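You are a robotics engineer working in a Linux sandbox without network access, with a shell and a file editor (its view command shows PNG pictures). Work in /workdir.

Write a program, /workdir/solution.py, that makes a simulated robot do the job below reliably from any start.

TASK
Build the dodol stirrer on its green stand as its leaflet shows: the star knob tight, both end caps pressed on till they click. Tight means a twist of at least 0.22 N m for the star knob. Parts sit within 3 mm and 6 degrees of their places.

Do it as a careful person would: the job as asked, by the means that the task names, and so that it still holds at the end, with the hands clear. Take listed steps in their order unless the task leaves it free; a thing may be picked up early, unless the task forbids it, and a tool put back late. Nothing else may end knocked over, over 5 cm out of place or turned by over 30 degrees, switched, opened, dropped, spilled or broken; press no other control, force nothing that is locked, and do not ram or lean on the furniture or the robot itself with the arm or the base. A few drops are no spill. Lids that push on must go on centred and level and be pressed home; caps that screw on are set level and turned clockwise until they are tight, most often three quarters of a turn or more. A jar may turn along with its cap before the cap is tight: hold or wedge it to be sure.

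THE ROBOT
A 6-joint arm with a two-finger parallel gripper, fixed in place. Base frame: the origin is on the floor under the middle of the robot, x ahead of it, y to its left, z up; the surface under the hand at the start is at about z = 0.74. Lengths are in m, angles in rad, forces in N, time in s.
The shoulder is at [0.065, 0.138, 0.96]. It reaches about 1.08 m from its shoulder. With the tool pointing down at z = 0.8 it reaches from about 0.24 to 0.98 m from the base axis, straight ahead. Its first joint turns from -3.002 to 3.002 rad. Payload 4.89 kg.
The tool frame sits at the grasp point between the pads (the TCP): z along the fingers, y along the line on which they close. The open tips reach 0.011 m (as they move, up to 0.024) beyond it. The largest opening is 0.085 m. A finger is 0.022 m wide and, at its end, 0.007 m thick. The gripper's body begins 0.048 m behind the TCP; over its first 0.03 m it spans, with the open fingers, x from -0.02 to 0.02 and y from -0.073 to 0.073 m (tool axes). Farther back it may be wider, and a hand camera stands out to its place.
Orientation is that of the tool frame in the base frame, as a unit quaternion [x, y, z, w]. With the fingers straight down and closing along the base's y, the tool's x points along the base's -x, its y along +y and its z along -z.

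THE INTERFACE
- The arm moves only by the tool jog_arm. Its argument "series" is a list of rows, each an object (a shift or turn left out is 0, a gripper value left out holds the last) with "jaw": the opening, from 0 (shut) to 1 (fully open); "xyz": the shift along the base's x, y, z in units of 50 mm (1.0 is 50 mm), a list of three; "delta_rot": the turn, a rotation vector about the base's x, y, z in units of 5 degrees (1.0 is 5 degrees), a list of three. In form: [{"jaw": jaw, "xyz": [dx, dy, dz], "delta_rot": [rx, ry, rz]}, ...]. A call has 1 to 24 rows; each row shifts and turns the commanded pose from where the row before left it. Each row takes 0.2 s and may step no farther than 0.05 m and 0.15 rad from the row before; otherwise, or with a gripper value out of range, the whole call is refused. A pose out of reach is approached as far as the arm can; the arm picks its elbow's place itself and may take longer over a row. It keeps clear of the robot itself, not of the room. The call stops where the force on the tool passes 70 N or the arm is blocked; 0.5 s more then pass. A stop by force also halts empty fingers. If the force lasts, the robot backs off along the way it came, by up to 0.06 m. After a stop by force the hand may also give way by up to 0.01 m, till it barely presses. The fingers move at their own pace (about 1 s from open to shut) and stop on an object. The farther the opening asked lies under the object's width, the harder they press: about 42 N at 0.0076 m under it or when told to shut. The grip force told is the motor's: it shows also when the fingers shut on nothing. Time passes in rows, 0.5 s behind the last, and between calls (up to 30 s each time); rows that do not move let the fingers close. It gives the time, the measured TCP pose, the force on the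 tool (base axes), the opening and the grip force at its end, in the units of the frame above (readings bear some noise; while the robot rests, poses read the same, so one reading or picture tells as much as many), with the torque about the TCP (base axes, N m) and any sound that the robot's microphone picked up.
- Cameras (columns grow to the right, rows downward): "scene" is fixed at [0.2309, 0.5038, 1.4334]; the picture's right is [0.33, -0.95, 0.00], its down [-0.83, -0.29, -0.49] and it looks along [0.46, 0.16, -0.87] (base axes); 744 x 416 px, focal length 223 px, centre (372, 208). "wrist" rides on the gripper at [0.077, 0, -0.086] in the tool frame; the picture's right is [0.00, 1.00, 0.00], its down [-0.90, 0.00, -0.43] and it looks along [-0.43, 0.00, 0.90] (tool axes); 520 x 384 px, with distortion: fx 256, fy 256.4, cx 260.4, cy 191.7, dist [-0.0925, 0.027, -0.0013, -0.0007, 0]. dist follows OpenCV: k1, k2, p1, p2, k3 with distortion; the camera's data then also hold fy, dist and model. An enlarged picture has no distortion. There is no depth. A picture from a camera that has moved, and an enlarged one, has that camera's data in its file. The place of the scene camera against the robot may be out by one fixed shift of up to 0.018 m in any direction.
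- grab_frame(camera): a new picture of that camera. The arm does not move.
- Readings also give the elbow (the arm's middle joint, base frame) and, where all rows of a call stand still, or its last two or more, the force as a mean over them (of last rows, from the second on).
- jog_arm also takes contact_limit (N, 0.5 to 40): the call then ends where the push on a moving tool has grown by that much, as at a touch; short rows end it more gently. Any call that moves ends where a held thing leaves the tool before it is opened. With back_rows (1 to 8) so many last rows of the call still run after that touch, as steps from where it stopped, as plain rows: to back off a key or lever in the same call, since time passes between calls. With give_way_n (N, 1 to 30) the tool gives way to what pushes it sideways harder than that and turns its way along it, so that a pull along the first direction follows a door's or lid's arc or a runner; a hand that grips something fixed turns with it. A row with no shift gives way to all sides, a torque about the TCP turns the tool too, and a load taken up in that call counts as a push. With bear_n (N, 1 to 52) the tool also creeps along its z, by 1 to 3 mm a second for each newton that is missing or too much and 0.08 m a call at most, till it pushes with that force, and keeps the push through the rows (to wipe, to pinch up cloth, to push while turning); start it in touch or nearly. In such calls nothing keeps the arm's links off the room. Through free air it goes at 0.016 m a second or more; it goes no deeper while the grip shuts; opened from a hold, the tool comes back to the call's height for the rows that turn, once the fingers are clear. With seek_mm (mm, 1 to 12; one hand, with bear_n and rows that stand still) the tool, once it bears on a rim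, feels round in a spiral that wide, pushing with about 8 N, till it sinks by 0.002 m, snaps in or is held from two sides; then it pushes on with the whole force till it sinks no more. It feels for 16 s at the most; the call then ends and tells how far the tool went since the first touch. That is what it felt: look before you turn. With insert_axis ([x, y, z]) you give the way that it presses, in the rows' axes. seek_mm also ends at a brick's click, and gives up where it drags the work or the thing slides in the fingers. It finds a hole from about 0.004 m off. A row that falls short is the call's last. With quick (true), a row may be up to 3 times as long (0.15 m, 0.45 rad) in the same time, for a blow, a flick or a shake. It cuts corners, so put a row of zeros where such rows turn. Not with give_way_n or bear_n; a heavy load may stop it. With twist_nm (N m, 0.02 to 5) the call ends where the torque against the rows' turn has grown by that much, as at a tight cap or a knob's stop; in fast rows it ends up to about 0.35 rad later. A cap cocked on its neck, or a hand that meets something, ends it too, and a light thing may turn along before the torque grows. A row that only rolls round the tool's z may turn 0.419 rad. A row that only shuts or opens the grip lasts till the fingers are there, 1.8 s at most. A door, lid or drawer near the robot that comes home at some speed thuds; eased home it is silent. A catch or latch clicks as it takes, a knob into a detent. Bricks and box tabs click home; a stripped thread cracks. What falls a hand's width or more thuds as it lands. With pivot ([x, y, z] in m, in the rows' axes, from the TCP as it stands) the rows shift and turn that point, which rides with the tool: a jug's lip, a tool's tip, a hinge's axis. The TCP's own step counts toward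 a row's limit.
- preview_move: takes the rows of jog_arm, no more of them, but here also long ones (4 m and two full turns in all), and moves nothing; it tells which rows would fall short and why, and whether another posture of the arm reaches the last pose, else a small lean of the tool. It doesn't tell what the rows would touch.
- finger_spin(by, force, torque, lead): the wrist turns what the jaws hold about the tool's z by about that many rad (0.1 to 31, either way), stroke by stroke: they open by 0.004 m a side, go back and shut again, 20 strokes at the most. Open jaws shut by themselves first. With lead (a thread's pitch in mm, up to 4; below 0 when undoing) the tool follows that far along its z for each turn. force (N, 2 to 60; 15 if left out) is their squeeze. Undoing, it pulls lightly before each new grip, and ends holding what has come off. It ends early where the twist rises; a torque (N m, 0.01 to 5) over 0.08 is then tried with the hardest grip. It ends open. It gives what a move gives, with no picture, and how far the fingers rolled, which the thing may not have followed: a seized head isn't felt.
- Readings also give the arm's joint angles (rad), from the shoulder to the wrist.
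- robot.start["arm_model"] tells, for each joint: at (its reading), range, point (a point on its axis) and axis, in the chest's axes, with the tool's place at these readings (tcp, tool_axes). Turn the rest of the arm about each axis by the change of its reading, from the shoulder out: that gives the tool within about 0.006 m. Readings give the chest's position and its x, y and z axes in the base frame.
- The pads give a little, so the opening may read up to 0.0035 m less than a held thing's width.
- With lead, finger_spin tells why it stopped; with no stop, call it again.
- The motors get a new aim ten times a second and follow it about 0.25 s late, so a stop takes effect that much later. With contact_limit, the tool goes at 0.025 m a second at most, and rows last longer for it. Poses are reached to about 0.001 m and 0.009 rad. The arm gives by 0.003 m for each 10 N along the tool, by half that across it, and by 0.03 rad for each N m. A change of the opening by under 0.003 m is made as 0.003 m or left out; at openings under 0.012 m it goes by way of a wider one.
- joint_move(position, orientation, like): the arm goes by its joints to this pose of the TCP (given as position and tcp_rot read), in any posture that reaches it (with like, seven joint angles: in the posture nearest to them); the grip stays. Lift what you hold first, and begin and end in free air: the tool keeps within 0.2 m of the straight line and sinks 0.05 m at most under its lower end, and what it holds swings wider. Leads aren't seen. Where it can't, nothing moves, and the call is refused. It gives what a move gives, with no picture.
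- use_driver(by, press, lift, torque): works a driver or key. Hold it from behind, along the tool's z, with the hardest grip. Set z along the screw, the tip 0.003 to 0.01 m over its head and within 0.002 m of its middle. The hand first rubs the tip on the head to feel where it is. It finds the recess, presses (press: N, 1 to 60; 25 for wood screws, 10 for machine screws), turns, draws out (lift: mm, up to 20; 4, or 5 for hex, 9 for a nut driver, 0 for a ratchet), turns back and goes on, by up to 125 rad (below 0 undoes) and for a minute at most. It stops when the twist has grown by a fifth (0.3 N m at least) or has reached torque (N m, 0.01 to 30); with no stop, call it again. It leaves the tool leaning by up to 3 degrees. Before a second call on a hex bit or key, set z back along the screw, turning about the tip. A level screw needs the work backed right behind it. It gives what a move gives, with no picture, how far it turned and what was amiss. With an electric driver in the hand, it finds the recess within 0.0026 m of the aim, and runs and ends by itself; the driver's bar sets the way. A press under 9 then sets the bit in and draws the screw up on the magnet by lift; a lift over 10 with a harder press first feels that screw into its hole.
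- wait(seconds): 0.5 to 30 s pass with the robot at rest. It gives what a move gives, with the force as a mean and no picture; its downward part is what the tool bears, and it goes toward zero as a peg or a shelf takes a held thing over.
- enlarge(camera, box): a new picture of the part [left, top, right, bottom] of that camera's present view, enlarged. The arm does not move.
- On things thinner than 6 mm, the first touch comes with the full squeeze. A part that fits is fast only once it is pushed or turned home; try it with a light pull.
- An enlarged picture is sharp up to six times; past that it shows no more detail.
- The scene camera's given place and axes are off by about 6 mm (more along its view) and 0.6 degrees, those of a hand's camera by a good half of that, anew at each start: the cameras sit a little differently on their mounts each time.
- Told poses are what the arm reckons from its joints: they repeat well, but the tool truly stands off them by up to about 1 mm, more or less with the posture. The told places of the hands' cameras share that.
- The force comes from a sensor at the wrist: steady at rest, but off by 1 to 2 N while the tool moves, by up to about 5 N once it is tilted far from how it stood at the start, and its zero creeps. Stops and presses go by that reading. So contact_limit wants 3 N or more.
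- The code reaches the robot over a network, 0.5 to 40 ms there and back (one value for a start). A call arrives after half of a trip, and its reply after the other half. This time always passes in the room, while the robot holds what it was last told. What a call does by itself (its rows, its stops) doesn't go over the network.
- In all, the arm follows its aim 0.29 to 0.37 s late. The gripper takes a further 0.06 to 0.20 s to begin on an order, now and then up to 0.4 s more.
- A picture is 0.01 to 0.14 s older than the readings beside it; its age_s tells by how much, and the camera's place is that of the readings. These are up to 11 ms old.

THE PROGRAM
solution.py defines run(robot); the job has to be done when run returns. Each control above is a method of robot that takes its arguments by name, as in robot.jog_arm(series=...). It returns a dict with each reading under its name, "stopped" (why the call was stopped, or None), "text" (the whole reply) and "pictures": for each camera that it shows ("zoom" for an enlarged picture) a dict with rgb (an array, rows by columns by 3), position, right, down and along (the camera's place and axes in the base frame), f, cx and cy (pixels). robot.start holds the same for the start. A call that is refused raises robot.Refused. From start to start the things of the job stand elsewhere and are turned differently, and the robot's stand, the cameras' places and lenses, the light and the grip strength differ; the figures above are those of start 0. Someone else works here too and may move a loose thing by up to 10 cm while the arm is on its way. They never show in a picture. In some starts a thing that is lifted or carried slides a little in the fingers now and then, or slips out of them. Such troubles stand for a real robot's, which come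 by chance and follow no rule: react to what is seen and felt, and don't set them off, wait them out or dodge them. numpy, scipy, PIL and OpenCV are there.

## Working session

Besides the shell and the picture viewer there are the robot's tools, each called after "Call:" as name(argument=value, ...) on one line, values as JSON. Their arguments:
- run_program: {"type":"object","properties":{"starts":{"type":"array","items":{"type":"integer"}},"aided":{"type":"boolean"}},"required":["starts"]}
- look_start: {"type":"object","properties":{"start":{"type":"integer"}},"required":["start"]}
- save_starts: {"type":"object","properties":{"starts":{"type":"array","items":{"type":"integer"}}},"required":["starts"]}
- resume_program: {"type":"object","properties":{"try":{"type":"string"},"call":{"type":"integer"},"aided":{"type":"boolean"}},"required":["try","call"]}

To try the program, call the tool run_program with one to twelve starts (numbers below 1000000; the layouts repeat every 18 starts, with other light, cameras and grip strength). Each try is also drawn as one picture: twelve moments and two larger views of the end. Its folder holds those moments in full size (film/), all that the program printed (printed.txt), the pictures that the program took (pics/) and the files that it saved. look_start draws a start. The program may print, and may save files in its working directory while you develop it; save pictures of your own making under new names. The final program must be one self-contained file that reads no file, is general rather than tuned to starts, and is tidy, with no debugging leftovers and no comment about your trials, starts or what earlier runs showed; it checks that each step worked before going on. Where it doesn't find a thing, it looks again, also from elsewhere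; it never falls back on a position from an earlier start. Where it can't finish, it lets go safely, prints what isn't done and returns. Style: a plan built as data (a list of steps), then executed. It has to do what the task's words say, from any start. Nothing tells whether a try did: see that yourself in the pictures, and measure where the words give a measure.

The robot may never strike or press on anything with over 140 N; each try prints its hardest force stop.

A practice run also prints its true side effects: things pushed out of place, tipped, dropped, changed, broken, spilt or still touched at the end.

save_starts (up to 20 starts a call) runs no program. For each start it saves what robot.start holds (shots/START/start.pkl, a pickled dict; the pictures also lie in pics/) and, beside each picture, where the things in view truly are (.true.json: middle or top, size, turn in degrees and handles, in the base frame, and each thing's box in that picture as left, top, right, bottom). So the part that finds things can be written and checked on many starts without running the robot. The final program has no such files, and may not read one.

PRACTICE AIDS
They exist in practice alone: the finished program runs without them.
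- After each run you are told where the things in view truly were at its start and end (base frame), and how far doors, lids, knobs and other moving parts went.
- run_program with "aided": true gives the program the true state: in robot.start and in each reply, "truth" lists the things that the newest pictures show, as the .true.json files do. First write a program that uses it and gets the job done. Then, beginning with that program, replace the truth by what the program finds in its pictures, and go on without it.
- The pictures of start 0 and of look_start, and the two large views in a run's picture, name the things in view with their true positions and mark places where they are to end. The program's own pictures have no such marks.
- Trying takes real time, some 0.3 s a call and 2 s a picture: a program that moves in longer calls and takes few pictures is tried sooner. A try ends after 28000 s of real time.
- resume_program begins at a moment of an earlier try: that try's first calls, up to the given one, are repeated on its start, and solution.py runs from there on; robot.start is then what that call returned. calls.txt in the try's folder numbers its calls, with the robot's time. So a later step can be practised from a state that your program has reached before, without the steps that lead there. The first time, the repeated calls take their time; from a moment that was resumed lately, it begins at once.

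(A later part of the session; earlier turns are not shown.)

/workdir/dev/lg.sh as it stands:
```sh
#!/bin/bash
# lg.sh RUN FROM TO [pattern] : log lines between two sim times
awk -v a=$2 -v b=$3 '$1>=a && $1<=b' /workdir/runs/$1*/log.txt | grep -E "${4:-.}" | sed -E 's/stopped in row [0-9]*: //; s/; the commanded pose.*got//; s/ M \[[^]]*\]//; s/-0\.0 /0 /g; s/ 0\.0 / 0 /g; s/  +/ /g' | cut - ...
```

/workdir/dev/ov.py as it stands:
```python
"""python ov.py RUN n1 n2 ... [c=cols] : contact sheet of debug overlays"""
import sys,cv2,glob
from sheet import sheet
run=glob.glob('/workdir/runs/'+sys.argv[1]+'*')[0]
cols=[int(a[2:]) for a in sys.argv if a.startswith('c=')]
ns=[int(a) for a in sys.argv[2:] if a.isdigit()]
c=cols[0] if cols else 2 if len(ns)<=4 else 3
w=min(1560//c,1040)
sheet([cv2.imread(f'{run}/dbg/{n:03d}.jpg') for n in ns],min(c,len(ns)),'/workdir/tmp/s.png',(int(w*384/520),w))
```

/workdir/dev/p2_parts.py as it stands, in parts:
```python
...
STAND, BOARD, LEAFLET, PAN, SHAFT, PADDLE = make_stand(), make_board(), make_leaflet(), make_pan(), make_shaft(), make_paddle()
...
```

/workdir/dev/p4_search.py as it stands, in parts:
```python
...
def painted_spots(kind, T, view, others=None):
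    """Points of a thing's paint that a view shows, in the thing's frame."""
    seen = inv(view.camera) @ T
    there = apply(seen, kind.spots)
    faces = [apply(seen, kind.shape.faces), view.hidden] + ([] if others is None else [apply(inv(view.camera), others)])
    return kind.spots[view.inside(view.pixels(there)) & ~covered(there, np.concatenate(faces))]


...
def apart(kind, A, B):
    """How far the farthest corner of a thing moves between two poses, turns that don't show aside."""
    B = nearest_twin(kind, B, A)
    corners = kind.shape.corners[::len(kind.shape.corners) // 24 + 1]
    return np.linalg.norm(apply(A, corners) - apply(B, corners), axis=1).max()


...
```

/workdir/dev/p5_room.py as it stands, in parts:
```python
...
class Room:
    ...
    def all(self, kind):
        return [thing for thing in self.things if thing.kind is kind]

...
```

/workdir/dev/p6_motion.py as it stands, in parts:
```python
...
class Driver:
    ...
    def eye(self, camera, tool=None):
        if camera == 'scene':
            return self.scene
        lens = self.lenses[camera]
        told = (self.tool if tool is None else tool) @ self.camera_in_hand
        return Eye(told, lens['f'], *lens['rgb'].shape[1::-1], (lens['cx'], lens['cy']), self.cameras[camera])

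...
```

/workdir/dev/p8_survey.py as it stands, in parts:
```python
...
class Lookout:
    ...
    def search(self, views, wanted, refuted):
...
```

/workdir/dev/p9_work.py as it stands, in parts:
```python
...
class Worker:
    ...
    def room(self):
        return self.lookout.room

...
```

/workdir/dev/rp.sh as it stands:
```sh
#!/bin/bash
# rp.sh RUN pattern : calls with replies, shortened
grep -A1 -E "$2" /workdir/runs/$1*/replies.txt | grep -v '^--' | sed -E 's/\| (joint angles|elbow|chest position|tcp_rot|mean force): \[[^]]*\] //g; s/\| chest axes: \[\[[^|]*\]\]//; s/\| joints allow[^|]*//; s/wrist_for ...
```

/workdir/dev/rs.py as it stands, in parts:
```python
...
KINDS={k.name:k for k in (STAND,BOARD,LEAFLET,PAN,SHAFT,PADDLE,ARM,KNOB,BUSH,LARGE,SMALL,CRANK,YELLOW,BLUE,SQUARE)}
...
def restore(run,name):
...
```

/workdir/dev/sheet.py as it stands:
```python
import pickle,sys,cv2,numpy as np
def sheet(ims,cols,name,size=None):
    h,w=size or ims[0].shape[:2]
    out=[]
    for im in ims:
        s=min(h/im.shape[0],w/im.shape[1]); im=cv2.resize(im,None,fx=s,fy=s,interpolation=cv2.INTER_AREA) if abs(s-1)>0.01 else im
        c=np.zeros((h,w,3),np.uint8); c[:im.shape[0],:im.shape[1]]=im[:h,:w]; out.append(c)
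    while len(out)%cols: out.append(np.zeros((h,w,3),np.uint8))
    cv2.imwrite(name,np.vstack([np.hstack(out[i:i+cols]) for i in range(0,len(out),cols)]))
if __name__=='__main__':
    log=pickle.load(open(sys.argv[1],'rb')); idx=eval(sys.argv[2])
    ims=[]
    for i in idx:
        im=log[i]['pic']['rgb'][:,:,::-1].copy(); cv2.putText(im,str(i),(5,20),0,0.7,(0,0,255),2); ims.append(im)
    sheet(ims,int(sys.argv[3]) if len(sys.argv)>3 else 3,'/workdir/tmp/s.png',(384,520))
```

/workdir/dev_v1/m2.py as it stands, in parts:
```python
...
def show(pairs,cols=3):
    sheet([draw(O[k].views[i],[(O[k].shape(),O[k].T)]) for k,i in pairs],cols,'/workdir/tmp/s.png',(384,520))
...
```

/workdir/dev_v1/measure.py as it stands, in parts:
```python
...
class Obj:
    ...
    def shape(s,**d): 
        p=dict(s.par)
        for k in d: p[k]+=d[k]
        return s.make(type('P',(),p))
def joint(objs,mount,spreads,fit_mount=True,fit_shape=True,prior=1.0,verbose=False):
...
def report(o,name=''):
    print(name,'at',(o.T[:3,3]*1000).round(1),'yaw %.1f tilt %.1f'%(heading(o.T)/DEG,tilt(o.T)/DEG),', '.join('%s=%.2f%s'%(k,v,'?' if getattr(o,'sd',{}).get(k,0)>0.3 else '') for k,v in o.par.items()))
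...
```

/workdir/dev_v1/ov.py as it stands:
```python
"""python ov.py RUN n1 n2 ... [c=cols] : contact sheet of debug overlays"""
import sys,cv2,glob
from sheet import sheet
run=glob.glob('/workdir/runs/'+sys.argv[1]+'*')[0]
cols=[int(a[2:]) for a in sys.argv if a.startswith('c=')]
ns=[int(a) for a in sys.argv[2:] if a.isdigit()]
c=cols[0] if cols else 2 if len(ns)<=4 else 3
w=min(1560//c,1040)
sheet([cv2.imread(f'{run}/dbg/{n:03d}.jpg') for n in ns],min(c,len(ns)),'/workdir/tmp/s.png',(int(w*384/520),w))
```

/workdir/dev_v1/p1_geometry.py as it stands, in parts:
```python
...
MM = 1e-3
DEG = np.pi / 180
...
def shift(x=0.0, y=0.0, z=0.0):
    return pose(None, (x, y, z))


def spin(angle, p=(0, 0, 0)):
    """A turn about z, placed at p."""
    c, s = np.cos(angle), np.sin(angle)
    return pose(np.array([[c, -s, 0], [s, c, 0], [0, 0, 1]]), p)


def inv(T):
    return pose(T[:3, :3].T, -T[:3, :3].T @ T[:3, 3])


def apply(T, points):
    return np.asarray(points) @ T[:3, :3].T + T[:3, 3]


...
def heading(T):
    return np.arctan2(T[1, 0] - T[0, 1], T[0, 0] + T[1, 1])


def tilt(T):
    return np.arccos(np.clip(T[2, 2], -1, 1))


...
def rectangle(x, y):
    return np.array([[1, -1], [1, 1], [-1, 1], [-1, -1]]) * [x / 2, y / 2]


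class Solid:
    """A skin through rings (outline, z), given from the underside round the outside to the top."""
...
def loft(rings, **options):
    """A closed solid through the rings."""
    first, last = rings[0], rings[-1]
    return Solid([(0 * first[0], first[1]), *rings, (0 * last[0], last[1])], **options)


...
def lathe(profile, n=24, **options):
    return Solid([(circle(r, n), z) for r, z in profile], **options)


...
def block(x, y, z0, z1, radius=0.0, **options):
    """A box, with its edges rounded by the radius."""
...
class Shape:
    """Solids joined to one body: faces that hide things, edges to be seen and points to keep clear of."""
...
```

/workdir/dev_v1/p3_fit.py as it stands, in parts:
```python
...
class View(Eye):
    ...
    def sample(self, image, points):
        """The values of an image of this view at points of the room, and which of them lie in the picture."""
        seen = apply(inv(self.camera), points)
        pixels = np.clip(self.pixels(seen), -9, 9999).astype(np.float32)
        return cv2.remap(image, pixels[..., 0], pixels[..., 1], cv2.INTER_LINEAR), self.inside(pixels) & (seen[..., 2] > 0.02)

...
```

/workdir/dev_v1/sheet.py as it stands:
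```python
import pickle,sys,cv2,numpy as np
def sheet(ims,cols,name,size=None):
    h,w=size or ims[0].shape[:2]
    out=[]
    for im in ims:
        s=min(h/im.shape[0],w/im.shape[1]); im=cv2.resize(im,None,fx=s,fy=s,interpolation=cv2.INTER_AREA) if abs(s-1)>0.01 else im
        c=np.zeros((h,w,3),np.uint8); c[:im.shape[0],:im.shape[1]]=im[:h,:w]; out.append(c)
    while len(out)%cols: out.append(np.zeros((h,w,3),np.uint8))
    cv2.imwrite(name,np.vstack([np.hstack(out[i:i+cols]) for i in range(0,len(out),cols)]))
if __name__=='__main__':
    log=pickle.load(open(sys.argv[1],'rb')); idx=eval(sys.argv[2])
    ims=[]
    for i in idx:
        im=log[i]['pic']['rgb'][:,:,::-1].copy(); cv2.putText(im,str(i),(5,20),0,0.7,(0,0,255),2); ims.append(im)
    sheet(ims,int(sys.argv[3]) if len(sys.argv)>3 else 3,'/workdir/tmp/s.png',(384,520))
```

```bash
cd /workdir/dev; ./lg.sh 012_start40 440 476; for s in 41 42 43; do ./rp.sh 012_start$s 'finger_spin' | grep time_s| cut -c1-300; ./lg.sh 012_start$s 0 3000 'spin|star knob' | grep -E 'verify|spin'; done; grep -B8 -m1 finger_spin /workdir/runs/012_start40/replies.txt | sed -E 's/\| (joint angles|elbow|chest position|mean force): \[[^]]*\] //g; s/\| chest axes: \[\[[^|]*\]\]//' | cut -c1-400
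```

```text
 441 hold star knob 0.82 (-1.4 -0.3 0 | 0.1 0.1 -0.0) or 0.83 (-1.7 -0.2 -0.1 | 0.2 1.2 -0.1) 38.7 ERR 0 0 1 y30 t0 #106
 445 hold star knob 0.89 (-0.1 0 0.1 | 0 0.3 -0.0) or 0.9 (-0.6 0 0.2 | 0 1.0 -0.1) 38.7 ERR -0 -0 -0 y-30 t0 #107
 445 parent stand 0.74 (-0.2 0 0 | 0 0 -0.1) #108
 446 hold star knob 0.89 (-0.1 0 0 | 0 0.2 -0.0) or 0.89 (-0.4 0 0 | 0 0.8 -0.0) 38.7 ERR -0 -0 0 y-30 t-1 #109
 446 parent stand 0.76 (0.0 -0.2 0 | 0 0.0 0.3) #110
 449 lower True [0.088 0.16 10.1] F [0.5 0.4 -0.3] w 38.7
 472 SOUND {'heard': 'thud', 'fingers rolled': 2.269, 'strokes': 2}
 472 spin 10.6 the grip shut on nothing F [-0.4 0 0.6] w 0.0
 475 verify star knob 0.16 (0.0 0.1 8.7 | 0 0 -0.8) ERR 199 248 124 y27 t-65 #111
 475 TROUBLE star knob the star knob does not sit right
   time_s: 551.6 | p: [0.6801, -0.0568, 0.9011] | F: [-0.1, 0.9, -0.9] | torque: [-0.12, -0.02, 0.0] | width: 0.0575 | force: 0.0  | fingers rolled: 18.151 | strokes: 7
   time_s: 619.5 | p: [0.6807, -0.057, 0.9001] | F: [-0.4, 1.7, -0.6] | torque: [-0.23, -0.06, 0.01] | width: 0.0575 | force: 0.0  | fingers rolled: 15.708 | strokes: 6
   time_s: 658.7 | p: [0.6799, -0.0575, 0.9001] | F: [-0.2, 1.3, -0.4] | torque: [-0.18, -0.03, 0.0] | width: 0.0573 | force: 0.2  | fingers rolled: 3.944 | strokes: 4 | stopped: the twist at the wrist rose to the torque asked for
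 551 spin 7.9 None F [-0.1 0.9 -0.9] w 57.5
 619 spin 6.9 None F [-0.4 1.7 -0.6] w 57.5
 658 spin 6.9 the twist at the wrist rose to the torque asked for F [-0.2 1.3 -0.4] w 57.3
 662 verify star knob 0.88 (-0.2 -0.3 2.0 | 0.1 -0.2 52.4) ERR 0 0 1 y30 t0 #124
   time_s: 666.3 | p: [0.6794, -0.0069, 0.8996] | F: [0.5, 0.0, -0.3] | torque: [0.01, 0.09, -0.03] | width: 0.0575 | force: 0.1  | fingers rolled: 17.977 | strokes: 7
   time_s: 737.3 | p: [0.6791, -0.0071, 0.8972] | F: [-0.5, -0.2, -0.4] | torque: [0.03, -0.04, 0.0] | width: 0.0575 | force: 0.1  | fingers rolled: 15.708 | strokes: 6
   time_s: 776.4 | p: [0.68, -0.0066, 0.8972] | F: [0.2, 0.3, 0.2] | torque: [-0.08, 0.07, -0.03] | width: 0.0573 | force: 0.0  | fingers rolled: 3.997 | strokes: 4 | stopped: the twist at the wrist rose to the torque asked for
 666 spin 6.0 None F [0.5 0 -0.3] w 57.5
 737 spin 3.6 None F [-0.5 -0.2 -0.4] w 57.5
 776 spin 3.6 the twist at the wrist rose to the torque asked for F [0.2 0.3 0.2] w 57.3
 779 verify star knob 0.88 (-0.1 -0.4 2.0 | 0.1 -0.2 49.8) ERR -0 -1 1 y29 t0 #121
   time_s: 709.0 | p: [0.5927, 0.5114, 0.9017] | F: [0.5, -0.3, 0.4] | torque: [0.02, 0.06, 0.0] | width: 0.0576 | force: 0.0  | fingers rolled: 17.977 | strokes: 7
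   time_s: 775.9 | p: [0.5921, 0.511, 0.8997] | F: [0.3, 0.0, 0.6] | torque: [-0.03, 0.05, 0.0] | width: 0.0576 | force: 0.1  | fingers rolled: 15.708 | strokes: 6
   time_s: 813.5 | p: [0.5926, 0.5119, 0.8994] | F: [0.5, -0.2, 0.5] | torque: [-0.01, 0.05, 0.0] | width: 0.0576 | force: 0.1  | fingers rolled: 3.979 | strokes: 4 | stopped: the twist at the wrist rose to the torque asked for
 709 spin 7.8 None F [0.5 -0.3 0.4] w 57.6
 775 spin 5.9 None F [0.3 0 0.6] w 57.6
 813 spin 5.6 the twist at the wrist rose to the torque asked for F [0.5 -0.2 0.5] w 57.6
 816 verify star knob 0.88 (-0.4 -0.3 2.2 | 0.1 -0.1 -3.7) ERR -1 1 1 y30 t0 #163
jog_arm {'series': 16}
   time_s: 445.2 | position: [0.553, 0.5464, 0.945] | tcp_rot: [-0.131, 0.991, -0.002, 0.002] | wrist_force: [0.2, 0.1, 0.3] | torque: [-0.03, 0.03, -0.01] | grip_width: 0.0387 | grip_force: 26.8 | joints allow a turn about the tool's z of: [2.618, -3.316] 
jog_arm {'series': 2}
   time_s: 446.5 | position: [0.5524, 0.5452, 0.9314] | tcp_rot: [-0.131, 0.991, 0.001, 0.004] | wrist_force: [0.1, 0.9, 0.9] | torque: [-0.13, 0.01, 0.03] | grip_width: 0.0387 | grip_force: 26.5 | joints allow a turn about the tool's z of: [2.618, -3.316] 
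jog_arm {'series': 2, 'contact_limit': 10}
   time_s: 448.1 | position: [0.553, 0.5459, 0.915] | tcp_rot: [-0.131, 0.991, 0.001, 0.004] | wrist_force: [-0.5, 0.8, 0.5] | torque: [-0.13, -0.07, 0.02] | grip_width: 0.0387 | grip_force: 27.0 | joints allow a turn about the tool's z of: [2.618, -3.316] 
jog_arm {'series': 7, 'contact_limit': 8}
   time_s: 449.6 | position: [0.5529, 0.5457, 0.907] | tcp_rot: [-0.131, 0.991, 0.001, 0.004] | wrist_force: [0.5, 0.4, -0.3] | torque: [-0.13, 0.1, 0.0] | grip_width: 0.0387 | grip_force: 26.1 | joints allow a turn about the tool's z of: [2.618, -3.316]  | stopped in row 5: the force on the tool changed by as much as was asked; the commanded pose now lies on the row's line, as far along as the to
finger_spin {'by': 25, 'force': 25, 'torque': 0.32, 'lead': 1.25}
```

```bash
cd /workdir/dev; python ov.py 012_start40 107 108 109 110 111; ls /workdir/runs/012_start40; cat /workdir/runs/012_start40/*.txt | grep -i -m5 'knob' | cut -c1-200
```

```text
calls.txt
dbg
film
film.png
log.txt
pics
printed.txt
replies.txt
solution.py
  28 found star knob 0.51 <-273.8 34.5 10.0 h139.1 t67.1>
  90 confirm star knob 0.41 0.67 #14
  94 confirm star knob 0.25 0.46 #15
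  94 found star knob 0.31 <-289.5 24.7 14.2 h59.9 t81.6>
 100 confirm star knob 0.5 0.19 #16
```

View /workdir/tmp/s.png

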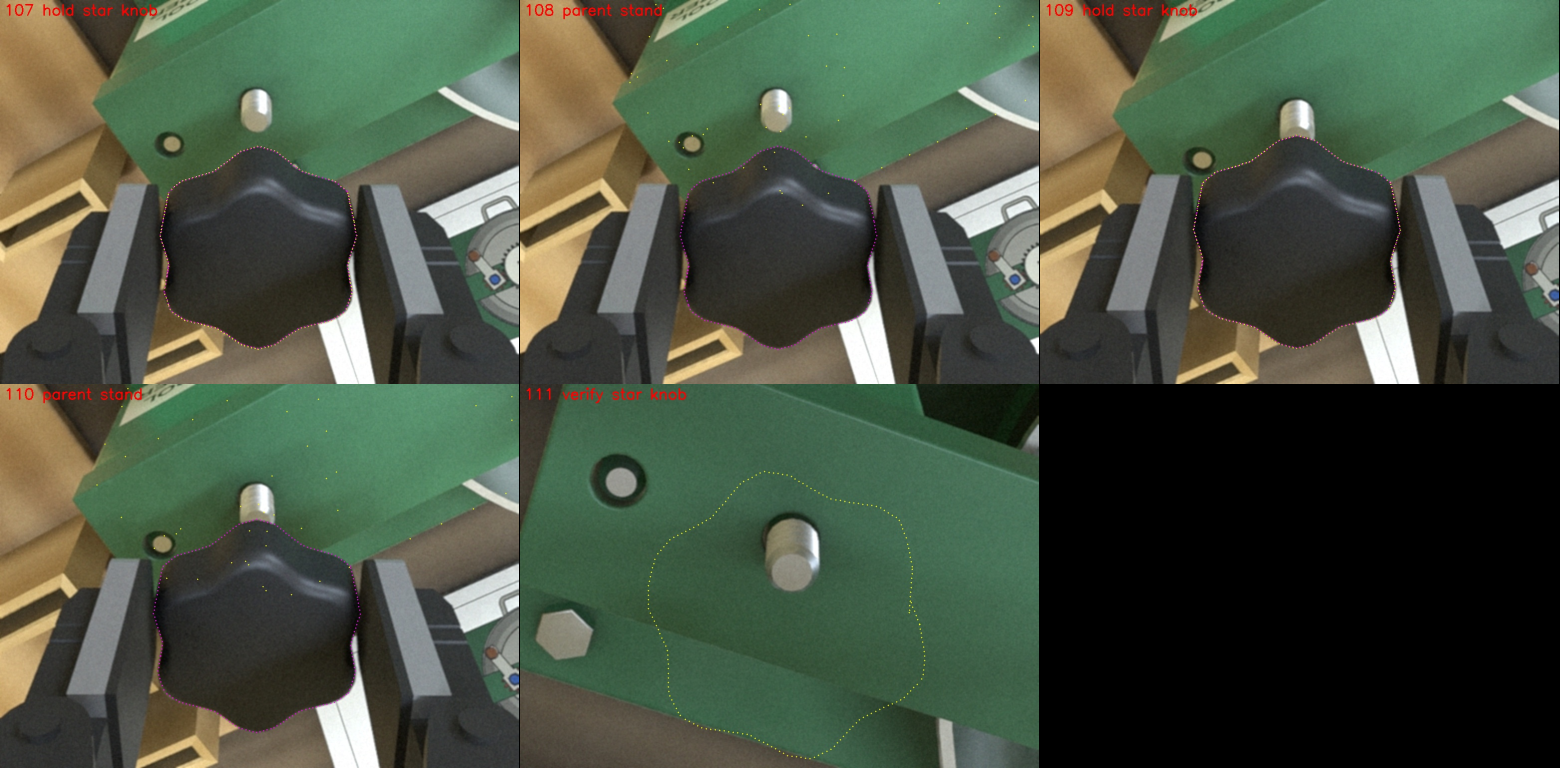

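```bash
cd /workdir/dev; cat > m8.py <<'E'
from rs import *
w=restore('012_start41','end')
for t in w.D['truth']:
    if 'centre' in t:
        c=apply(inv(w.room.frame),t['centre'])/MM
        print(t['name'],c.round(1),np.array(t['size'])*1000,'yaw',round(t['yaw']-heading(w.room.frame)/DEG),t.get('tilt'))
for k in KINDS.values(): print(k.name,(np.ptp(k.shape.corners,axis=0)/MM).round(1),end='; ')
E
python m8.py; cat measure.py | head -70
```

```text
stirrer pan [-0.6  1.2 46. ] [207. 269.  72.] yaw 177 0
paddle shaft [14.4  0.1 88. ] [121. 139. 146.] yaw -1 0
stirrer paddle [-23.4  42.3  49. ] [50. 16. 64.] yaw -60 0
stirrer paddle [-24.8 -39.7  49. ] [50. 16. 64.] yaw 239 0
stirrer paddle [47.4 -0.  49. ] [50. 16. 64.] yaw 179 0
gear arm [ 78.4  -0.2 151. ] [206.  44.  92.] yaw 0 0
brass bush [ -0.6   0.2 117. ] [31. 31. 23.] yaw 240 0
large gear [ -0.6   0.2 141. ] [89. 89. 22.] yaw 270 0
small gear [ 6.04e+01 -1.00e-01  1.59e+02] [41. 41. 58.] yaw -75 0
crank [ 67.3 -25.1 198. ] [78. 27. 48.] yaw -75 0
star knob [141.4  -0.5 132. ] [39. 34. 27.] yaw 83 0
yellow end cap [ -0.6   0.2 160. ] [18. 18. 16.] yaw -40 0
blue end cap [ 6.04e+01 -1.00e-01  1.96e+02] [18. 18. 16.] yaw 189 0
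stirrer leaflet [-14.5 234.3 133. ] [420. 193. 265.] yaw 0 0
stirrer parts board [344.3 -21.4  29. ] [250. 360.  58.] yaw 0 0
stand [290.  200.  130.5]; parts board [250. 360.  58.]; leaflet [424.  196.4 265.6]; pan [208.2 269.   72. ]; paddle shaft [120.9 139.7 146. ]; paddle [50. 16. 64.]; gear arm [206.  44.  92.]; star knob [39.8 35.9 27. ]; brass bush [32. 32. 23.]; large gear [89.2 89.2 22. ]; small gear [41.4 41.4 58. ]; crank [78.1 26.9 48. ]; yellow end cap [18. 18. 16.]; blue end cap [18. 18. 16.]; square of the shaft [ 8.4  8.4 32. ]; """joint fit of mount, poses and shape parameters (development only)"""
import sys,pickle; sys.path.insert(0,'/workdir/dev')
from p3_fit import *
from sheet import sheet
def draw(view,items,scale=1):
    im=cv2.resize(view.rgb[:,:,::-1],None,fx=scale,fy=scale,interpolation=cv2.INTER_CUBIC)
    for sh,T in items:
        n,p=outline(sh,T,view,count=900)
        for u in view.project(apply(T,p)): 
            a=((u+0.5)*scale-0.5).round().astype(int); im[a[1],a[0]]=(0,255,255) 
    return im
class Obj:
    def __init__(s,make,par,T,views,free='xyzabc',fixed=()):
        s.make,s.par,s.T,s.views,s.free,s.fixed=make,dict(par),T,views,free,fixed
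    def shape(s,**d): 
        p=dict(s.par)
        for k in d: p[k]+=d[k]
        return s.make(type('P',(),p))
def joint(objs,mount,spreads,fit_mount=True,fit_shape=True,prior=1.0,verbose=False):
    for sp in spreads:
        cols=6; info=[]
        for o in objs:
            names=[k for k in o.par if k not in o.fixed] if fit_shape else []
            info.append((cols,names)); cols+=6+len(names)
        blocks=[]; P=np.zeros(cols); P[:3]=1/0.01**2; P[3:6]=1/0.005**2
        if not fit_mount: P[:6]=1e16
        for o,(c,names) in zip(objs,info):
            sh=o.shape(); ds=[o.shape(**{k:0.01}) for k in names]
            for i,k in enumerate('abcxyz'): P[c+i]=1e16 if k not in o.free else (1/0.2**2 if i<3 else 1/0.02**2)
            P[c+6:c+6+len(names)]=prior
            for v in o.views:
                vis=outline(sh,o.T,v,count=500)
                if len(vis[0])<3: continue
                spx=max(sp*MM*v.scale(apply(o.T,sh.middle)),0.9)
                m=Match(sh,o.T,v,vis,int(2.5*spx+2))
                J=np.zeros((len(vis[0]),cols)); J[:,c:c+6]=m.by_body(o.T[:3,3])
                if v.mount is mount: J[:,:6]=m.by_mount()
                e=sh.edges[vis[0]]; t=(np.linalg.norm(vis[1]-e[:,0],axis=1)/np.linalg.norm(e[:,1]-e[:,0],axis=1))[:,None]
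                for i,d in enumerate(ds):
                    if len(d.edges)!=len(sh.edges): print('topology',names[i]); continue
                    e2=d.edges[vis[0]]; dp=(e2[:,0]*(1-t)+e2[:,1]*t-vis[1])/0.01
                    J[:,c+6+i]=((dp@o.T[:3,:3].T)*m.world_slope).sum(1)
                blocks.append((m,J,spx))
        x=np.zeros(cols)
        for it in range(6):
            H=np.diag(P); g=-P*x
            for m,J,spx in blocks:
                r,w=m.pull(J@x,spx); w=w/spx**2*0.2
                H=H+(J.T*w)@J; g=g+J.T@(w*r)
            x=x+np.linalg.solve(H,g)
        mount[:]=mount@pose(rot(x[:3]),x[3:6]); sd=np.sqrt(np.diag(np.linalg.inv(H)))
        for o,(c,names) in zip(objs,info):
            o.T=moved(turned(o.T,x[c:c+3],o.T[:3,3]),x[c+3:c+6]); o.sd={}
            for i,k in enumerate(names): o.par[k]+=x[c+6+i]; o.sd[k]=sd[c+6+i]
    if verbose: print('support',[round(float(m.support(J@x,1.0).mean()),2) for m,J,s in blocks])
def report(o,name=''):
    print(name,'at',(o.T[:3,3]*1000).round(1),'yaw %.1f tilt %.1f'%(heading(o.T)/DEG,tilt(o.T)/DEG),', '.join('%s=%.2f%s'%(k,v,'?' if getattr(o,'sd',{}).get(k,0)>0.3 else '') for k,v in o.par.items()))
def tri(obs):
    """triangulate [(view,(u,v))...]"""
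    A=np.zeros((3,3)); b=np.zeros(3)
    for v,px in obs:
        o=v.camera[:3,3]; d=unit(v.camera[:3,:3]@np.r_[(np.array(px)-v.centre)/v.f,1]); M=np.eye(3)-np.outer(d,d); A+=M; b+=M@o
    return np.linalg.solve(A,b)
```

```bash
cd /workdir/dev; cat > m9.py <<'E'
from rs import *
from measure import joint,Obj,report
import re
def shaft(p):
    solids = [lathe([(5.3, 30), (5.3, 2), (7.3, 0), (p.hr, 0), (p.hr, p.hub), (p.r, p.hub), (p.r, p.c0), (p.cr, p.c0), (p.cr, p.c1),
                     (p.r, p.c1), (p.r, p.sh), (0, p.sh)], 16), loft([(rectangle(p.sq, p.sq), p.sh), (rectangle(p.sq, p.sq), p.q0), (rectangle(6.5, 6.5), p.q1)]),
            lathe([(2.9, p.q1), (2.9, p.top-1), (1.9, p.top), (0, p.top)], 16)]
    for k in range(3):
        spoke, rim = spin(k * 120 * DEG), rectangle(p.L, p.W)
        solids += [Solid([(rectangle(44, 7.5), p.s0), (rim, p.s0), (rim, p.s1), (rectangle(p.l, p.w), p.s1),
                          (rectangle(44, 7.5), p.s0)], at=spoke @ shift(p.X)),
                   block(12, 12, p.s0, p.s1, at=spoke @ shift(15))]
    return Shape(*solids)
par=dict(hr=11,hub=48.2,r=6,c0=84.2,c1=88.2,cr=15,sh=114,sq=8.4,q0=134.5,q1=136.2,top=146,L=54.3,W=18.3,l=46.2,w=10,s0=42.2,s1=48.2,X=48.2)
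for run in sys.argv[1:]:
    lines=open(glob.glob('/workdir/runs/'+run+'*')[0]+'/log.txt').read().split('\n')
    views=[];T=None
    for l in lines:
        if 'hold paddle shaft' in l: break
        if re.search('(observe|confirm) paddle shaft|square',l):
            w=restore(run,int(l.split('#')[-1])); th=w.room.all(SHAFT)
            if not th or tilt(th[0].T)>0.1: continue
            if T is not None and apart(SHAFT,T,th[0].T)>0.005: views=[]
            T=th[0].T; w.view.mount=None; views.append(w.view); tr=[t for t in w.D['truth'] if t['name']=='paddle shaft']
    if not views: continue
    z=tr[0]['centre'][2]-0.073; T=spin(heading(T),(*T[:2,3],z))
    o=Obj(shaft,par,T,views,free='xyc')
    joint([o],np.eye(4),[2,1.5,1,0.7,0.5,0.4],fit_mount=False,prior=0.5)
    report(o,run+' %d views'%len(views))
E
python m9.py 012_start40 012_start41 012_start42 012_start43 012_start44 012_start56
```

```text
012_start40 4 views at [853.2 419.6 748. ] yaw 65.2 tilt 0.0 hr=11.15, hub=46.87?, r=5.99, c0=87.27?, c1=87.57?, cr=15.31, sh=113.83?, sq=8.84, q0=133.87?, q1=135.85?, top=144.38?, L=55.09, W=18.58, l=46.16?, w=9.92, s0=45.49?, s1=47.50, X=48.48
012_start41 4 views at [ 750.2 -375.7  748. ] yaw 97.7 tilt 0.0 hr=11.17, hub=48.92?, r=6.04, c0=88.50?, c1=89.27?, cr=15.22, sh=114.97?, sq=8.43, q0=135.33?, q1=137.34?, top=145.79?, L=54.52, W=18.44, l=45.91?, w=9.79, s0=46.28?, s1=49.65, X=48.17
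012_start42 4 views at [ 805.  -209.8  748. ] yaw -80.9 tilt 0.0 hr=11.00, hub=49.68?, r=6.02, c0=89.25?, c1=89.70?, cr=15.16, sh=114.96?, sq=8.42, q0=135.17?, q1=137.50?, top=145.81?, L=54.14, W=18.12, l=46.00?, w=10.06, s0=48.49, s1=50.24, X=47.93
topology q0
topology q1
topology q0
topology q1
topology q0
topology q1
topology q0
topology q1
topology q0
topology q1
topology q0
topology q1
topology q0
topology q1
topology q0
topology q1
012_start43 4 views at [834.1 455.4 748. ] yaw -39.0 tilt 0.0 hr=10.94, hub=50.61?, r=5.97, c0=90.39?, c1=90.78?, cr=15.13, sh=116.38?, sq=8.47, q0=136.44?, q1=136.44?, top=146.65?, L=53.88, W=18.11, l=45.73?, w=9.92, s0=49.09?, s1=51.26, X=47.88
012_start44 4 views at [ 876.  -230.7  748. ] yaw -0.4 tilt 0.0 hr=10.48?, hub=49.38?, r=4.43, c0=87.08?, c1=87.40?, cr=16.13, sh=112.32?, sq=8.37?, q0=133.13?, q1=135.14?, top=144.00?, L=55.21, W=18.97, l=46.02?, w=8.29, s0=43.07?, s1=44.13?, X=48.32
012_start56 4 views at [702.9 298.3 740. ] yaw 136.5 tilt 0.0 hr=11.45?, hub=48.25?, r=4.76?, c0=83.93?, c1=88.34?, cr=15.59, sh=113.44?, sq=8.74?, q0=134.67?, q1=136.31?, top=147.32?, L=55.50, W=18.92, l=47.01?, w=10.19, s0=44.03?, s1=48.60?, X=49.26
```

```bash
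cd /workdir/dev; ./lg.sh 012_start40 496 700 | head -30; ./lg.sh 012_start40 0 3000 'verify pan|hold pan|parent stand' | head -8; cat /workdir/runs/012_start*/log.txt | grep -A2 ' confirm ' | grep -vE 'found|square|^--' | awk '/confirm/{if(c)print c" -"; c=$0; next} /now/{if(c){print c" "$0; c=""}}' | sed -E 's/^ *[0-9]+ confirm //; s/#[0-9]+ +[0-9]+ +now <[^>]*>//; s/end cap//; s/paddle shaft/shaft/' | awk '{printf "%s | ",$0}' | cut -c1-5000
```

```text
 496 confirm star knob 0.12 0.095 #113
 496 found star knob 0.64 <27.9 71.3 12.4 h153.6 t76.1>
 502 confirm star knob 0.38 0.49 #114
 505 confirm star knob 0.44 0.57 #115
 505 now <53.7 92.0 21.5 h38.2 t65.7> ERR 104 330 12 y-13 t1
 505 stock 116 missing [] mount [0 -0.35 -0.11] [-1.1 -0.32 -3.7] walls 577.5 350.5
 505 TROUBLE star knob no way to take the star knob
 528 confirm star knob 0.41 0.57 #117
 531 confirm star knob 0.5 0.61 #118
 531 now <59.1 88.8 20.4 h87.4 t66.3> ERR 110 326 11 y21 t1
 531 stock 119 missing [] mount [0 -0.35 -0.11] [-1.1 -0.32 -3.7] walls 577.5 350.5
 531 TROUBLE star knob no way to take the star knob
 549 stock 120 missing [] mount [0 -0.35 -0.11] [-1.1 -0.32 -3.7] walls 577.5 350.5
 549 TROUBLE star knob no way to take the star knob
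 571 confirm star knob 0.4 0.57 #121
 574 confirm star knob 0.41 0.61 #122
 574 found star knob 0.61 <9.1 103.7 21.8 h-10.5 t87.5>
 580 confirm star knob 0.4 0.7 #123
 583 confirm star knob 0.46 0.7 #124
 583 now <-2.3 76.3 20.4 h71.2 t94.6> ERR 55 338 4 y11 t30
 583 stock 125 missing [] mount [0 -0.35 -0.11] [-1.1 -0.32 -3.7] walls 577.5 350.5
 583 TROUBLE star knob no way to take the star knob
 583 END
 197 hold pan 0.62 (-0.5 -0.1 0 | 0.1 0 -0.0) or 0.75 (-0.8 -0.2 -0.4 | 0.1 0 0.0) 10.0 ERR 1 0 1 y0 t0 #38
 200 hold pan 0.32 (0.2 0.1 0 | -0.1 0 -0.0) or 0.63 (-0.6 0 7.4 | -0.1 1.1 -0.0) 9.5 ERR 1 -0 7 y-5 t-1 #39
 200 parent stand 0 (0.0 0 0.0 | 0 0 0.0) #40
 201 hold pan 0.67 (0.1 0 0 | 0 -0.1 -0.0) or 0.66 (0.1 0 0.1 | 0 -0.2 0.0) 9.5 ERR -0 0 -0 y-4 t-1 #41
 201 parent stand 0 (0.0 0 0.0 | 0 0 0.0) #42
 208 verify pan 0.81 (0.2 -0.9 -0.2 | 0.3 0.1 4.7) ERR 0 -0 -0 y-0 t0 #43
 412 parent stand 0.8 (-0.1 0 0 | 0 0 -0.1) #99
 413 parent stand 0.74 (0 0 0 | 0 0.0 0.1) #101
paddle 0.79 0.84   ERR 1 0 -1 y1 t0 | paddle 0.75 0.76   ERR 1 0 0 y1 t1 | paddle 0.78 0.78  level  ERR 1 -0 -0 y0 t0 | shaft 0.82 0.79  level  ERR 2 1 0 y0 t0 | small gear 0.67 0.74  level  ERR 1 -0 0 y0 t0 | crank 0.92 0.89   ERR 1 -1 3 y0 t-1 | yellow  0.94 0.91  level  ERR 1 -0 0 y-0 t0 | blue  0.78 0.9  level  ERR 0 -0 0 y-0 t0 | brass bush 0.78 0.91  level  ERR 1 -0 1 y0 t0 | gear arm 0.89 0.87  level  ERR 1 0 0 y0 t0 | large gear 0.72 0.79  level  ERR 2 -0 -0 y-0 t0 | pan 0.73 0.77  level  ERR 1 -0 -0 y0 t0 | star knob 0.41 0.67 #14 - | star knob 0.25 0.46 #15 - | star knob 0.5 0.19   ERR -493 -14 19 y5 t93 | star knob 0.35 0.39 #17 - | star knob 0.56 0.74  level  ERR 1 -0 0 y-30 t0 | shaft 0.79 0.76   ERR 1 -1 2 y-0 t0 | paddle 0.75 0.75  level  ERR 1 -0 -0 y-0 t0 | paddle 0.79 0.78  level  ERR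 1 -0 -0 y0 t0 | crank 0.93 0.9   ERR 2 -0 -0 y-1 t-1 | star knob -0.11 0.18 #112 - | star knob 0.12 0.095 #113 - | star knob 0.38 0.49 #114 - | star knob 0.44 0.57   ERR 104 330 12 y-13 t1 | star knob 0.41 0.57 #117 - | star knob 0.5 0.61   ERR 110 326 11 y21 t1 | star knob 0.4 0.57 #121 - | star knob 0.41 0.61 #122 - | star knob 0.4 0.7 #123 - | star knob 0.46 0.7   ERR 55 338 4 y11 t30 | star knob 0.76 0.82  level  ERR 1 0 1 y-30 t0 | paddle 0.84 0.85   ERR 0 -0 0 y-1 t2 | paddle 0.72 0.78   ERR 1 1 -1 y0 t-1 | small gear 0.77 0.8  level  ERR 1 -0 -0 y-0 t0 | shaft 0.83 0.8  level  ERR 1 1 0 y-0 t0 | crank 0.85 0.84  level  ERR 1 0 0 y0 t0 | yellow  0.97 0.95  level  ERR 1 1 0 y0 t0 | brass bush 0.76 0.93  level  ERR 1 -0 0 y0 t0 | paddle 0.79 0.84  level  ERR 1 0 -0 y0 t1 | gear arm 0.86 0.88  level  ERR 1 -0 0 y-0 t0 | pan 0.72 0.77  level  ERR 1 0 -0 y0 t0 | large gear 0.7 0.8   ERR 1 0 1 y0 t-0 | blue  0.96 0.95  level  ERR 1 0 0 y-0 t0 | shaft 0.77 0.74  level  ERR 0 0 -0 y0 t0 | large gear 0.68 0.77   ERR 1 1 -0 y-0 t0 | blue  0.82 0.89   ERR 1 -0 -0 y0 t-1 | star knob 0.76 0.82  level  ERR 0 -0 1 y-30 t0 | paddle 0.83 0.87   ERR -0 -0 0 y-1 t1 | small gear 0.68 0.79  level  ERR -0 -0 0 y-0 t0 | shaft 0.85 0.82  level  ERR -0 -0 0 y0 t0 | blue  0.98 0.96  level  ERR -0 -1 -0 y-0 t0 | crank 0.82 0.79  level  ERR 0 -1 -0 y1 t0 | paddle 0.86 0.87   ERR -0 -0 -0 y1 t1 | gear arm 0.85 0.85  level  ERR 0 -0 0 y-0 t0 | brass bush 0.94 0.95  level  ERR 0 -1 1 y0 t0 | yellow  0.98 0.96  level  ERR -0 -0 -0 y0 t0 | large gear 0.8 0.85  level  ERR -0 -1 0 y0 t0 | pan 0.83 0.85  level  ERR 1 -0 0 y-0 t0 | paddle 0.77 0.82   ERR 0 -1 0 y-1 t-0 | paddle 0.82 0.87  level  ERR 0 0 -0 y0 t1 | small gear 0.69 0.79  level  ERR -0 -0 0 y0 t0 | gear arm 0.84 0.84  level  ERR 0 0 0 y-1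 t0 | paddle 0.8 0.86   ERR 0 1 -0 y-0 t1 | yellow  0.92 0.94  level  ERR 0 1 -0 y-0 t3 | gear arm 0.82 0.85  level  ERR -1 0 0 y0 t0 | brass bush 0.84 0.93  level  ERR 1 0 1 y-0 t0 | large gear 0.73 0.81  level  ERR 1 1 0 y-0 t0 | paddle 0.82 0.82  level  ERR 1 0 -0 y0 t1 | shaft 0.81 0.78  level  ERR 1 2 0 y-0 t0 | crank 0.8 0.8  level  ERR 0 0 0 y-0 t0 | star knob 0.71 0.85  level  ERR 0 0 0 y-30 t0 | paddle 0.82 0.83   ERR 0 0 0 y0 t-0 | small gear 0.75 0.82   ERR 1 0 1 y0 t-1 | blue  0.86 0.94  level  ERR 0 1 0 y-0 t0 | pan 0.85 0.86   ERR -2 0 -0 y-1 t2 | paddle 0.59 0.71   ERR 1 -0 -1 y0 t0 | star knob 0.68 0.85  level  ERR -0 0 0 y-30 t0 | gear arm 0.81 0.83   ERR 0 1 1 y-0 t0 | star knob 0.73 0.85  level  ERR -0 0 0 y-30 t0 | large gear 0.76 0.82   ERR -0 1 0 y-0 t0 | crank 0.81 0.89   ERR 0 1 -0 y-0 t-0 | crank 0.75 0.82  level  ERR 1 -0 -0 y0 t0 | paddle 0.84 0.88  level  ERR 0 -0 -0 y-0 t1 | blue  0.57 0.68   ERR 6 -4 13 y-0 t-21 | paddle 0.76 0.82  level  ERR 0 0 -0 y-1 t1 | brass bush 0.81 0.93  level  ERR 0 -0 1 y-0 t0 | small gear 0.65 0.77  level  ERR 0 -0 -0 y-0 t0 | star knob 0.73 0.85  level  ERR 1 -0 0 y30 t0 | shaft 0.85 0.82  level  ERR 1 0 0 y0 t0 | paddle 0.86 0.87  level  ERR 1 -0 -0 y0 t1 | large gear 0.8 0.85  level  ERR 0 0 0 y-0 t0 | yellow  0.95 0.94  level  ERR 0 -0 0 y0 t0 | gear arm 0.8 0.82  level  ERR 0 -1 0 y-0 t0 | pan 0.81 0.83  level  ERR 1 0 -0 y0 t0 | pan 0.81 0.83  level  ERR 1 0 -0 y0 t0 | blue  0.83 0.86  level  ERR 1 -1 -0 y0 t-0 | shaft 0.87 0.84  level  ERR 0 -0 0 y-0 t0 | star knob 0.71 0.83  level  ERR 0 -0 1 y30 t0 | small gear 0.66 0.78  level  ERR 1 0 0 y0 t0 | large gear 0.79 0.85  level  ERR 0 0 0 y0 t0 | blue  0.84 0.94  level  ERR 1 -0 0 y-0 t0 | star knob 0.79 0.82  level  ERR 0 0 1 y30 t0 | crank 0.76 0.82  level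  ERR 0 -0 -0 y0 t0 | paddle 0.84 0.87  level  ERR 1 -0 -0 y0 t1 | small gear 0.67 0.79  level  ERR 0 -0 0 y0 t0 | shaft 0.81 0.78  level  ERR 1 -0 0 y1 t0 | brass bush 0.78 0.94  level  ERR 0 -0 1 y-0 t0 | gear arm 0.88 0.88  level  ERR 0 -0 0 y0 t0 | paddle 0.84 0.89  level  ERR 1 -0 -0 y0 t1 | paddle 0.91 0.92   ERR 0 0 -1 y-0 t0 | pan 0.81 0.82  level  ERR 1 -0 -0 y-0 t0 | yellow  0.94 0.96  level  ERR 1 0 0 y0 t0 | large gear 0.75 0.83  level  ERR -0 -1 0 y-0 t0 | shaft 0.55 0.034   ERR 104 -47 15 y-66 t31 | shaft 0.33 0.27 #68 - | shaft 0.6 0.6  level  ERR 1 -1 1 y-1 t-1
```

```bash
cd /workdir/dev; python ov.py 012_start40 14 16 18 115 122 124; cat > m10.py <<'E'
from rs import *
import re
for run in ['012_start40','012_start41','012_start42','012_start43','012_start44','012_start56']:
    for l in open(glob.glob('/workdir/runs/'+run+'*')[0]+'/log.txt'):
        if re.search('confirm star knob',l):
            n=int(l.split('#')[-1]); w=restore(run,n); k,T=w.show[0]; v=w.view
            sp=painted_spots(k,T,v); 
            if not len(sp): continue
            tone=v.sample(v.tone,apply(T,sp)[None])[0][0]
            sh=(tone-v.source.table)@np.array([[1,-1,0],[0,1,-1],[1/3,1/3,1/3]]).T
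            print(run[-2:],n,l.split()[4:6],np.percentile(sh,[15,50,85],axis=0).T.round(2).tolist())
E
python m10.py
```

```text
40 14 ['0.41', '0.67'] [[-0.1, -0.08, -0.06], [-0.11, -0.09, -0.05], [-0.24, -0.14, -0.07]]
40 15 ['0.25', '0.46'] [[-0.08, -0.06, -0.05], [-0.08, -0.06, -0.03], [-0.24, -0.18, -0.14]]
40 16 ['0.5', '0.19'] [[-0.1, -0.08, -0.06], [-0.11, -0.08, -0.05], [-0.15, -0.09, 0.02]]
40 17 ['0.35', '0.39'] [[-0.07, -0.05, -0.04], [-0.06, -0.03, 0.0], [-0.19, -0.14, -0.07]]
40 18 ['0.56', '0.74'] [[-0.1, -0.05, 0.09], [-0.14, -0.01, 0.15], [-0.8, -0.58, -0.35]]
40 112 ['-0.11', '0.18'] [[-0.33, -0.31, -0.3], [-0.04, -0.02, -0.0], [-0.01, 0.04, 0.11]]
40 113 ['0.12', '0.095'] [[-0.42, -0.41, -0.39], [0.07, 0.1, 0.11], [-0.1, -0.08, -0.04]]
40 114 ['0.38', '0.49'] [[-0.3, -0.11, -0.09], [-0.12, -0.06, 0.19], [-0.81, -0.32, -0.11]]
40 115 ['0.44', '0.57'] [[-0.2, -0.16, -0.1], [-0.07, -0.04, 0.0], [-0.56, -0.51, -0.33]]
40 117 ['0.41', '0.57'] [[-0.28, -0.11, -0.09], [-0.12, -0.06, 0.18], [-0.9, -0.4, -0.2]]
40 118 ['0.5', '0.61'] [[-0.21, -0.16, -0.1], [-0.07, -0.04, -0.02], [-0.48, -0.42, -0.3]]
40 121 ['0.4', '0.57'] [[-0.31, -0.12, -0.09], [-0.12, -0.08, 0.19], [-0.78, -0.21, -0.07]]
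40 122 ['0.41', '0.61'] [[-0.2, -0.16, -0.11], [-0.08, -0.05, -0.02], [-0.46, -0.39, -0.22]]
40 123 ['0.4', '0.7'] [[-0.15, -0.11, -0.07], [-0.1, -0.08, -0.06], [-0.61, -0.46, -0.35]]
40 124 ['0.46', '0.7'] [[-0.2, -0.17, -0.11], [-0.05, -0.03, 0.0], [-0.65, -0.58, -0.48]]
41 1 ['0.76', '0.82'] [[-0.12, -0.1, -0.09], [-0.18, -0.16, -0.02], [-0.88, -0.38, -0.18]]
42 1 ['0.76', '0.82'] [[-0.25, -0.13, -0.12], [-0.18, -0.17, 0.07], [-0.9, -0.37, -0.19]]
43 10 ['0.71', '0.85'] [[-0.08, -0.07, -0.04], [-0.1, -0.07, -0.0], [-0.55, -0.4, -0.33]]
43 119 ['0.68', '0.85'] [[-0.08, -0.07, -0.05], [-0.11, -0.07, -0.0], [-0.45, -0.31, -0.22]]
43 139 ['0.73', '0.85'] [[-0.08, -0.07, -0.04], [-0.1, -0.07, -0.0], [-0.55, -0.4, -0.32]]
44 7 ['0.73', '0.85'] [[-0.11, -0.09, 0.07], [-0.17, -0.15, 0.16], [-0.77, -0.43, -0.22]]
44 31 ['0.71', '0.83'] [[-0.11, -0.08, 0.08], [-0.17, -0.15, 0.16], [-0.73, -0.43, -0.21]]
56 2 ['0.79', '0.82'] [[-0.22, -0.13, -0.12], [-0.18, -0.14, 0.05], [-0.98, -0.61, -0.27]]
```

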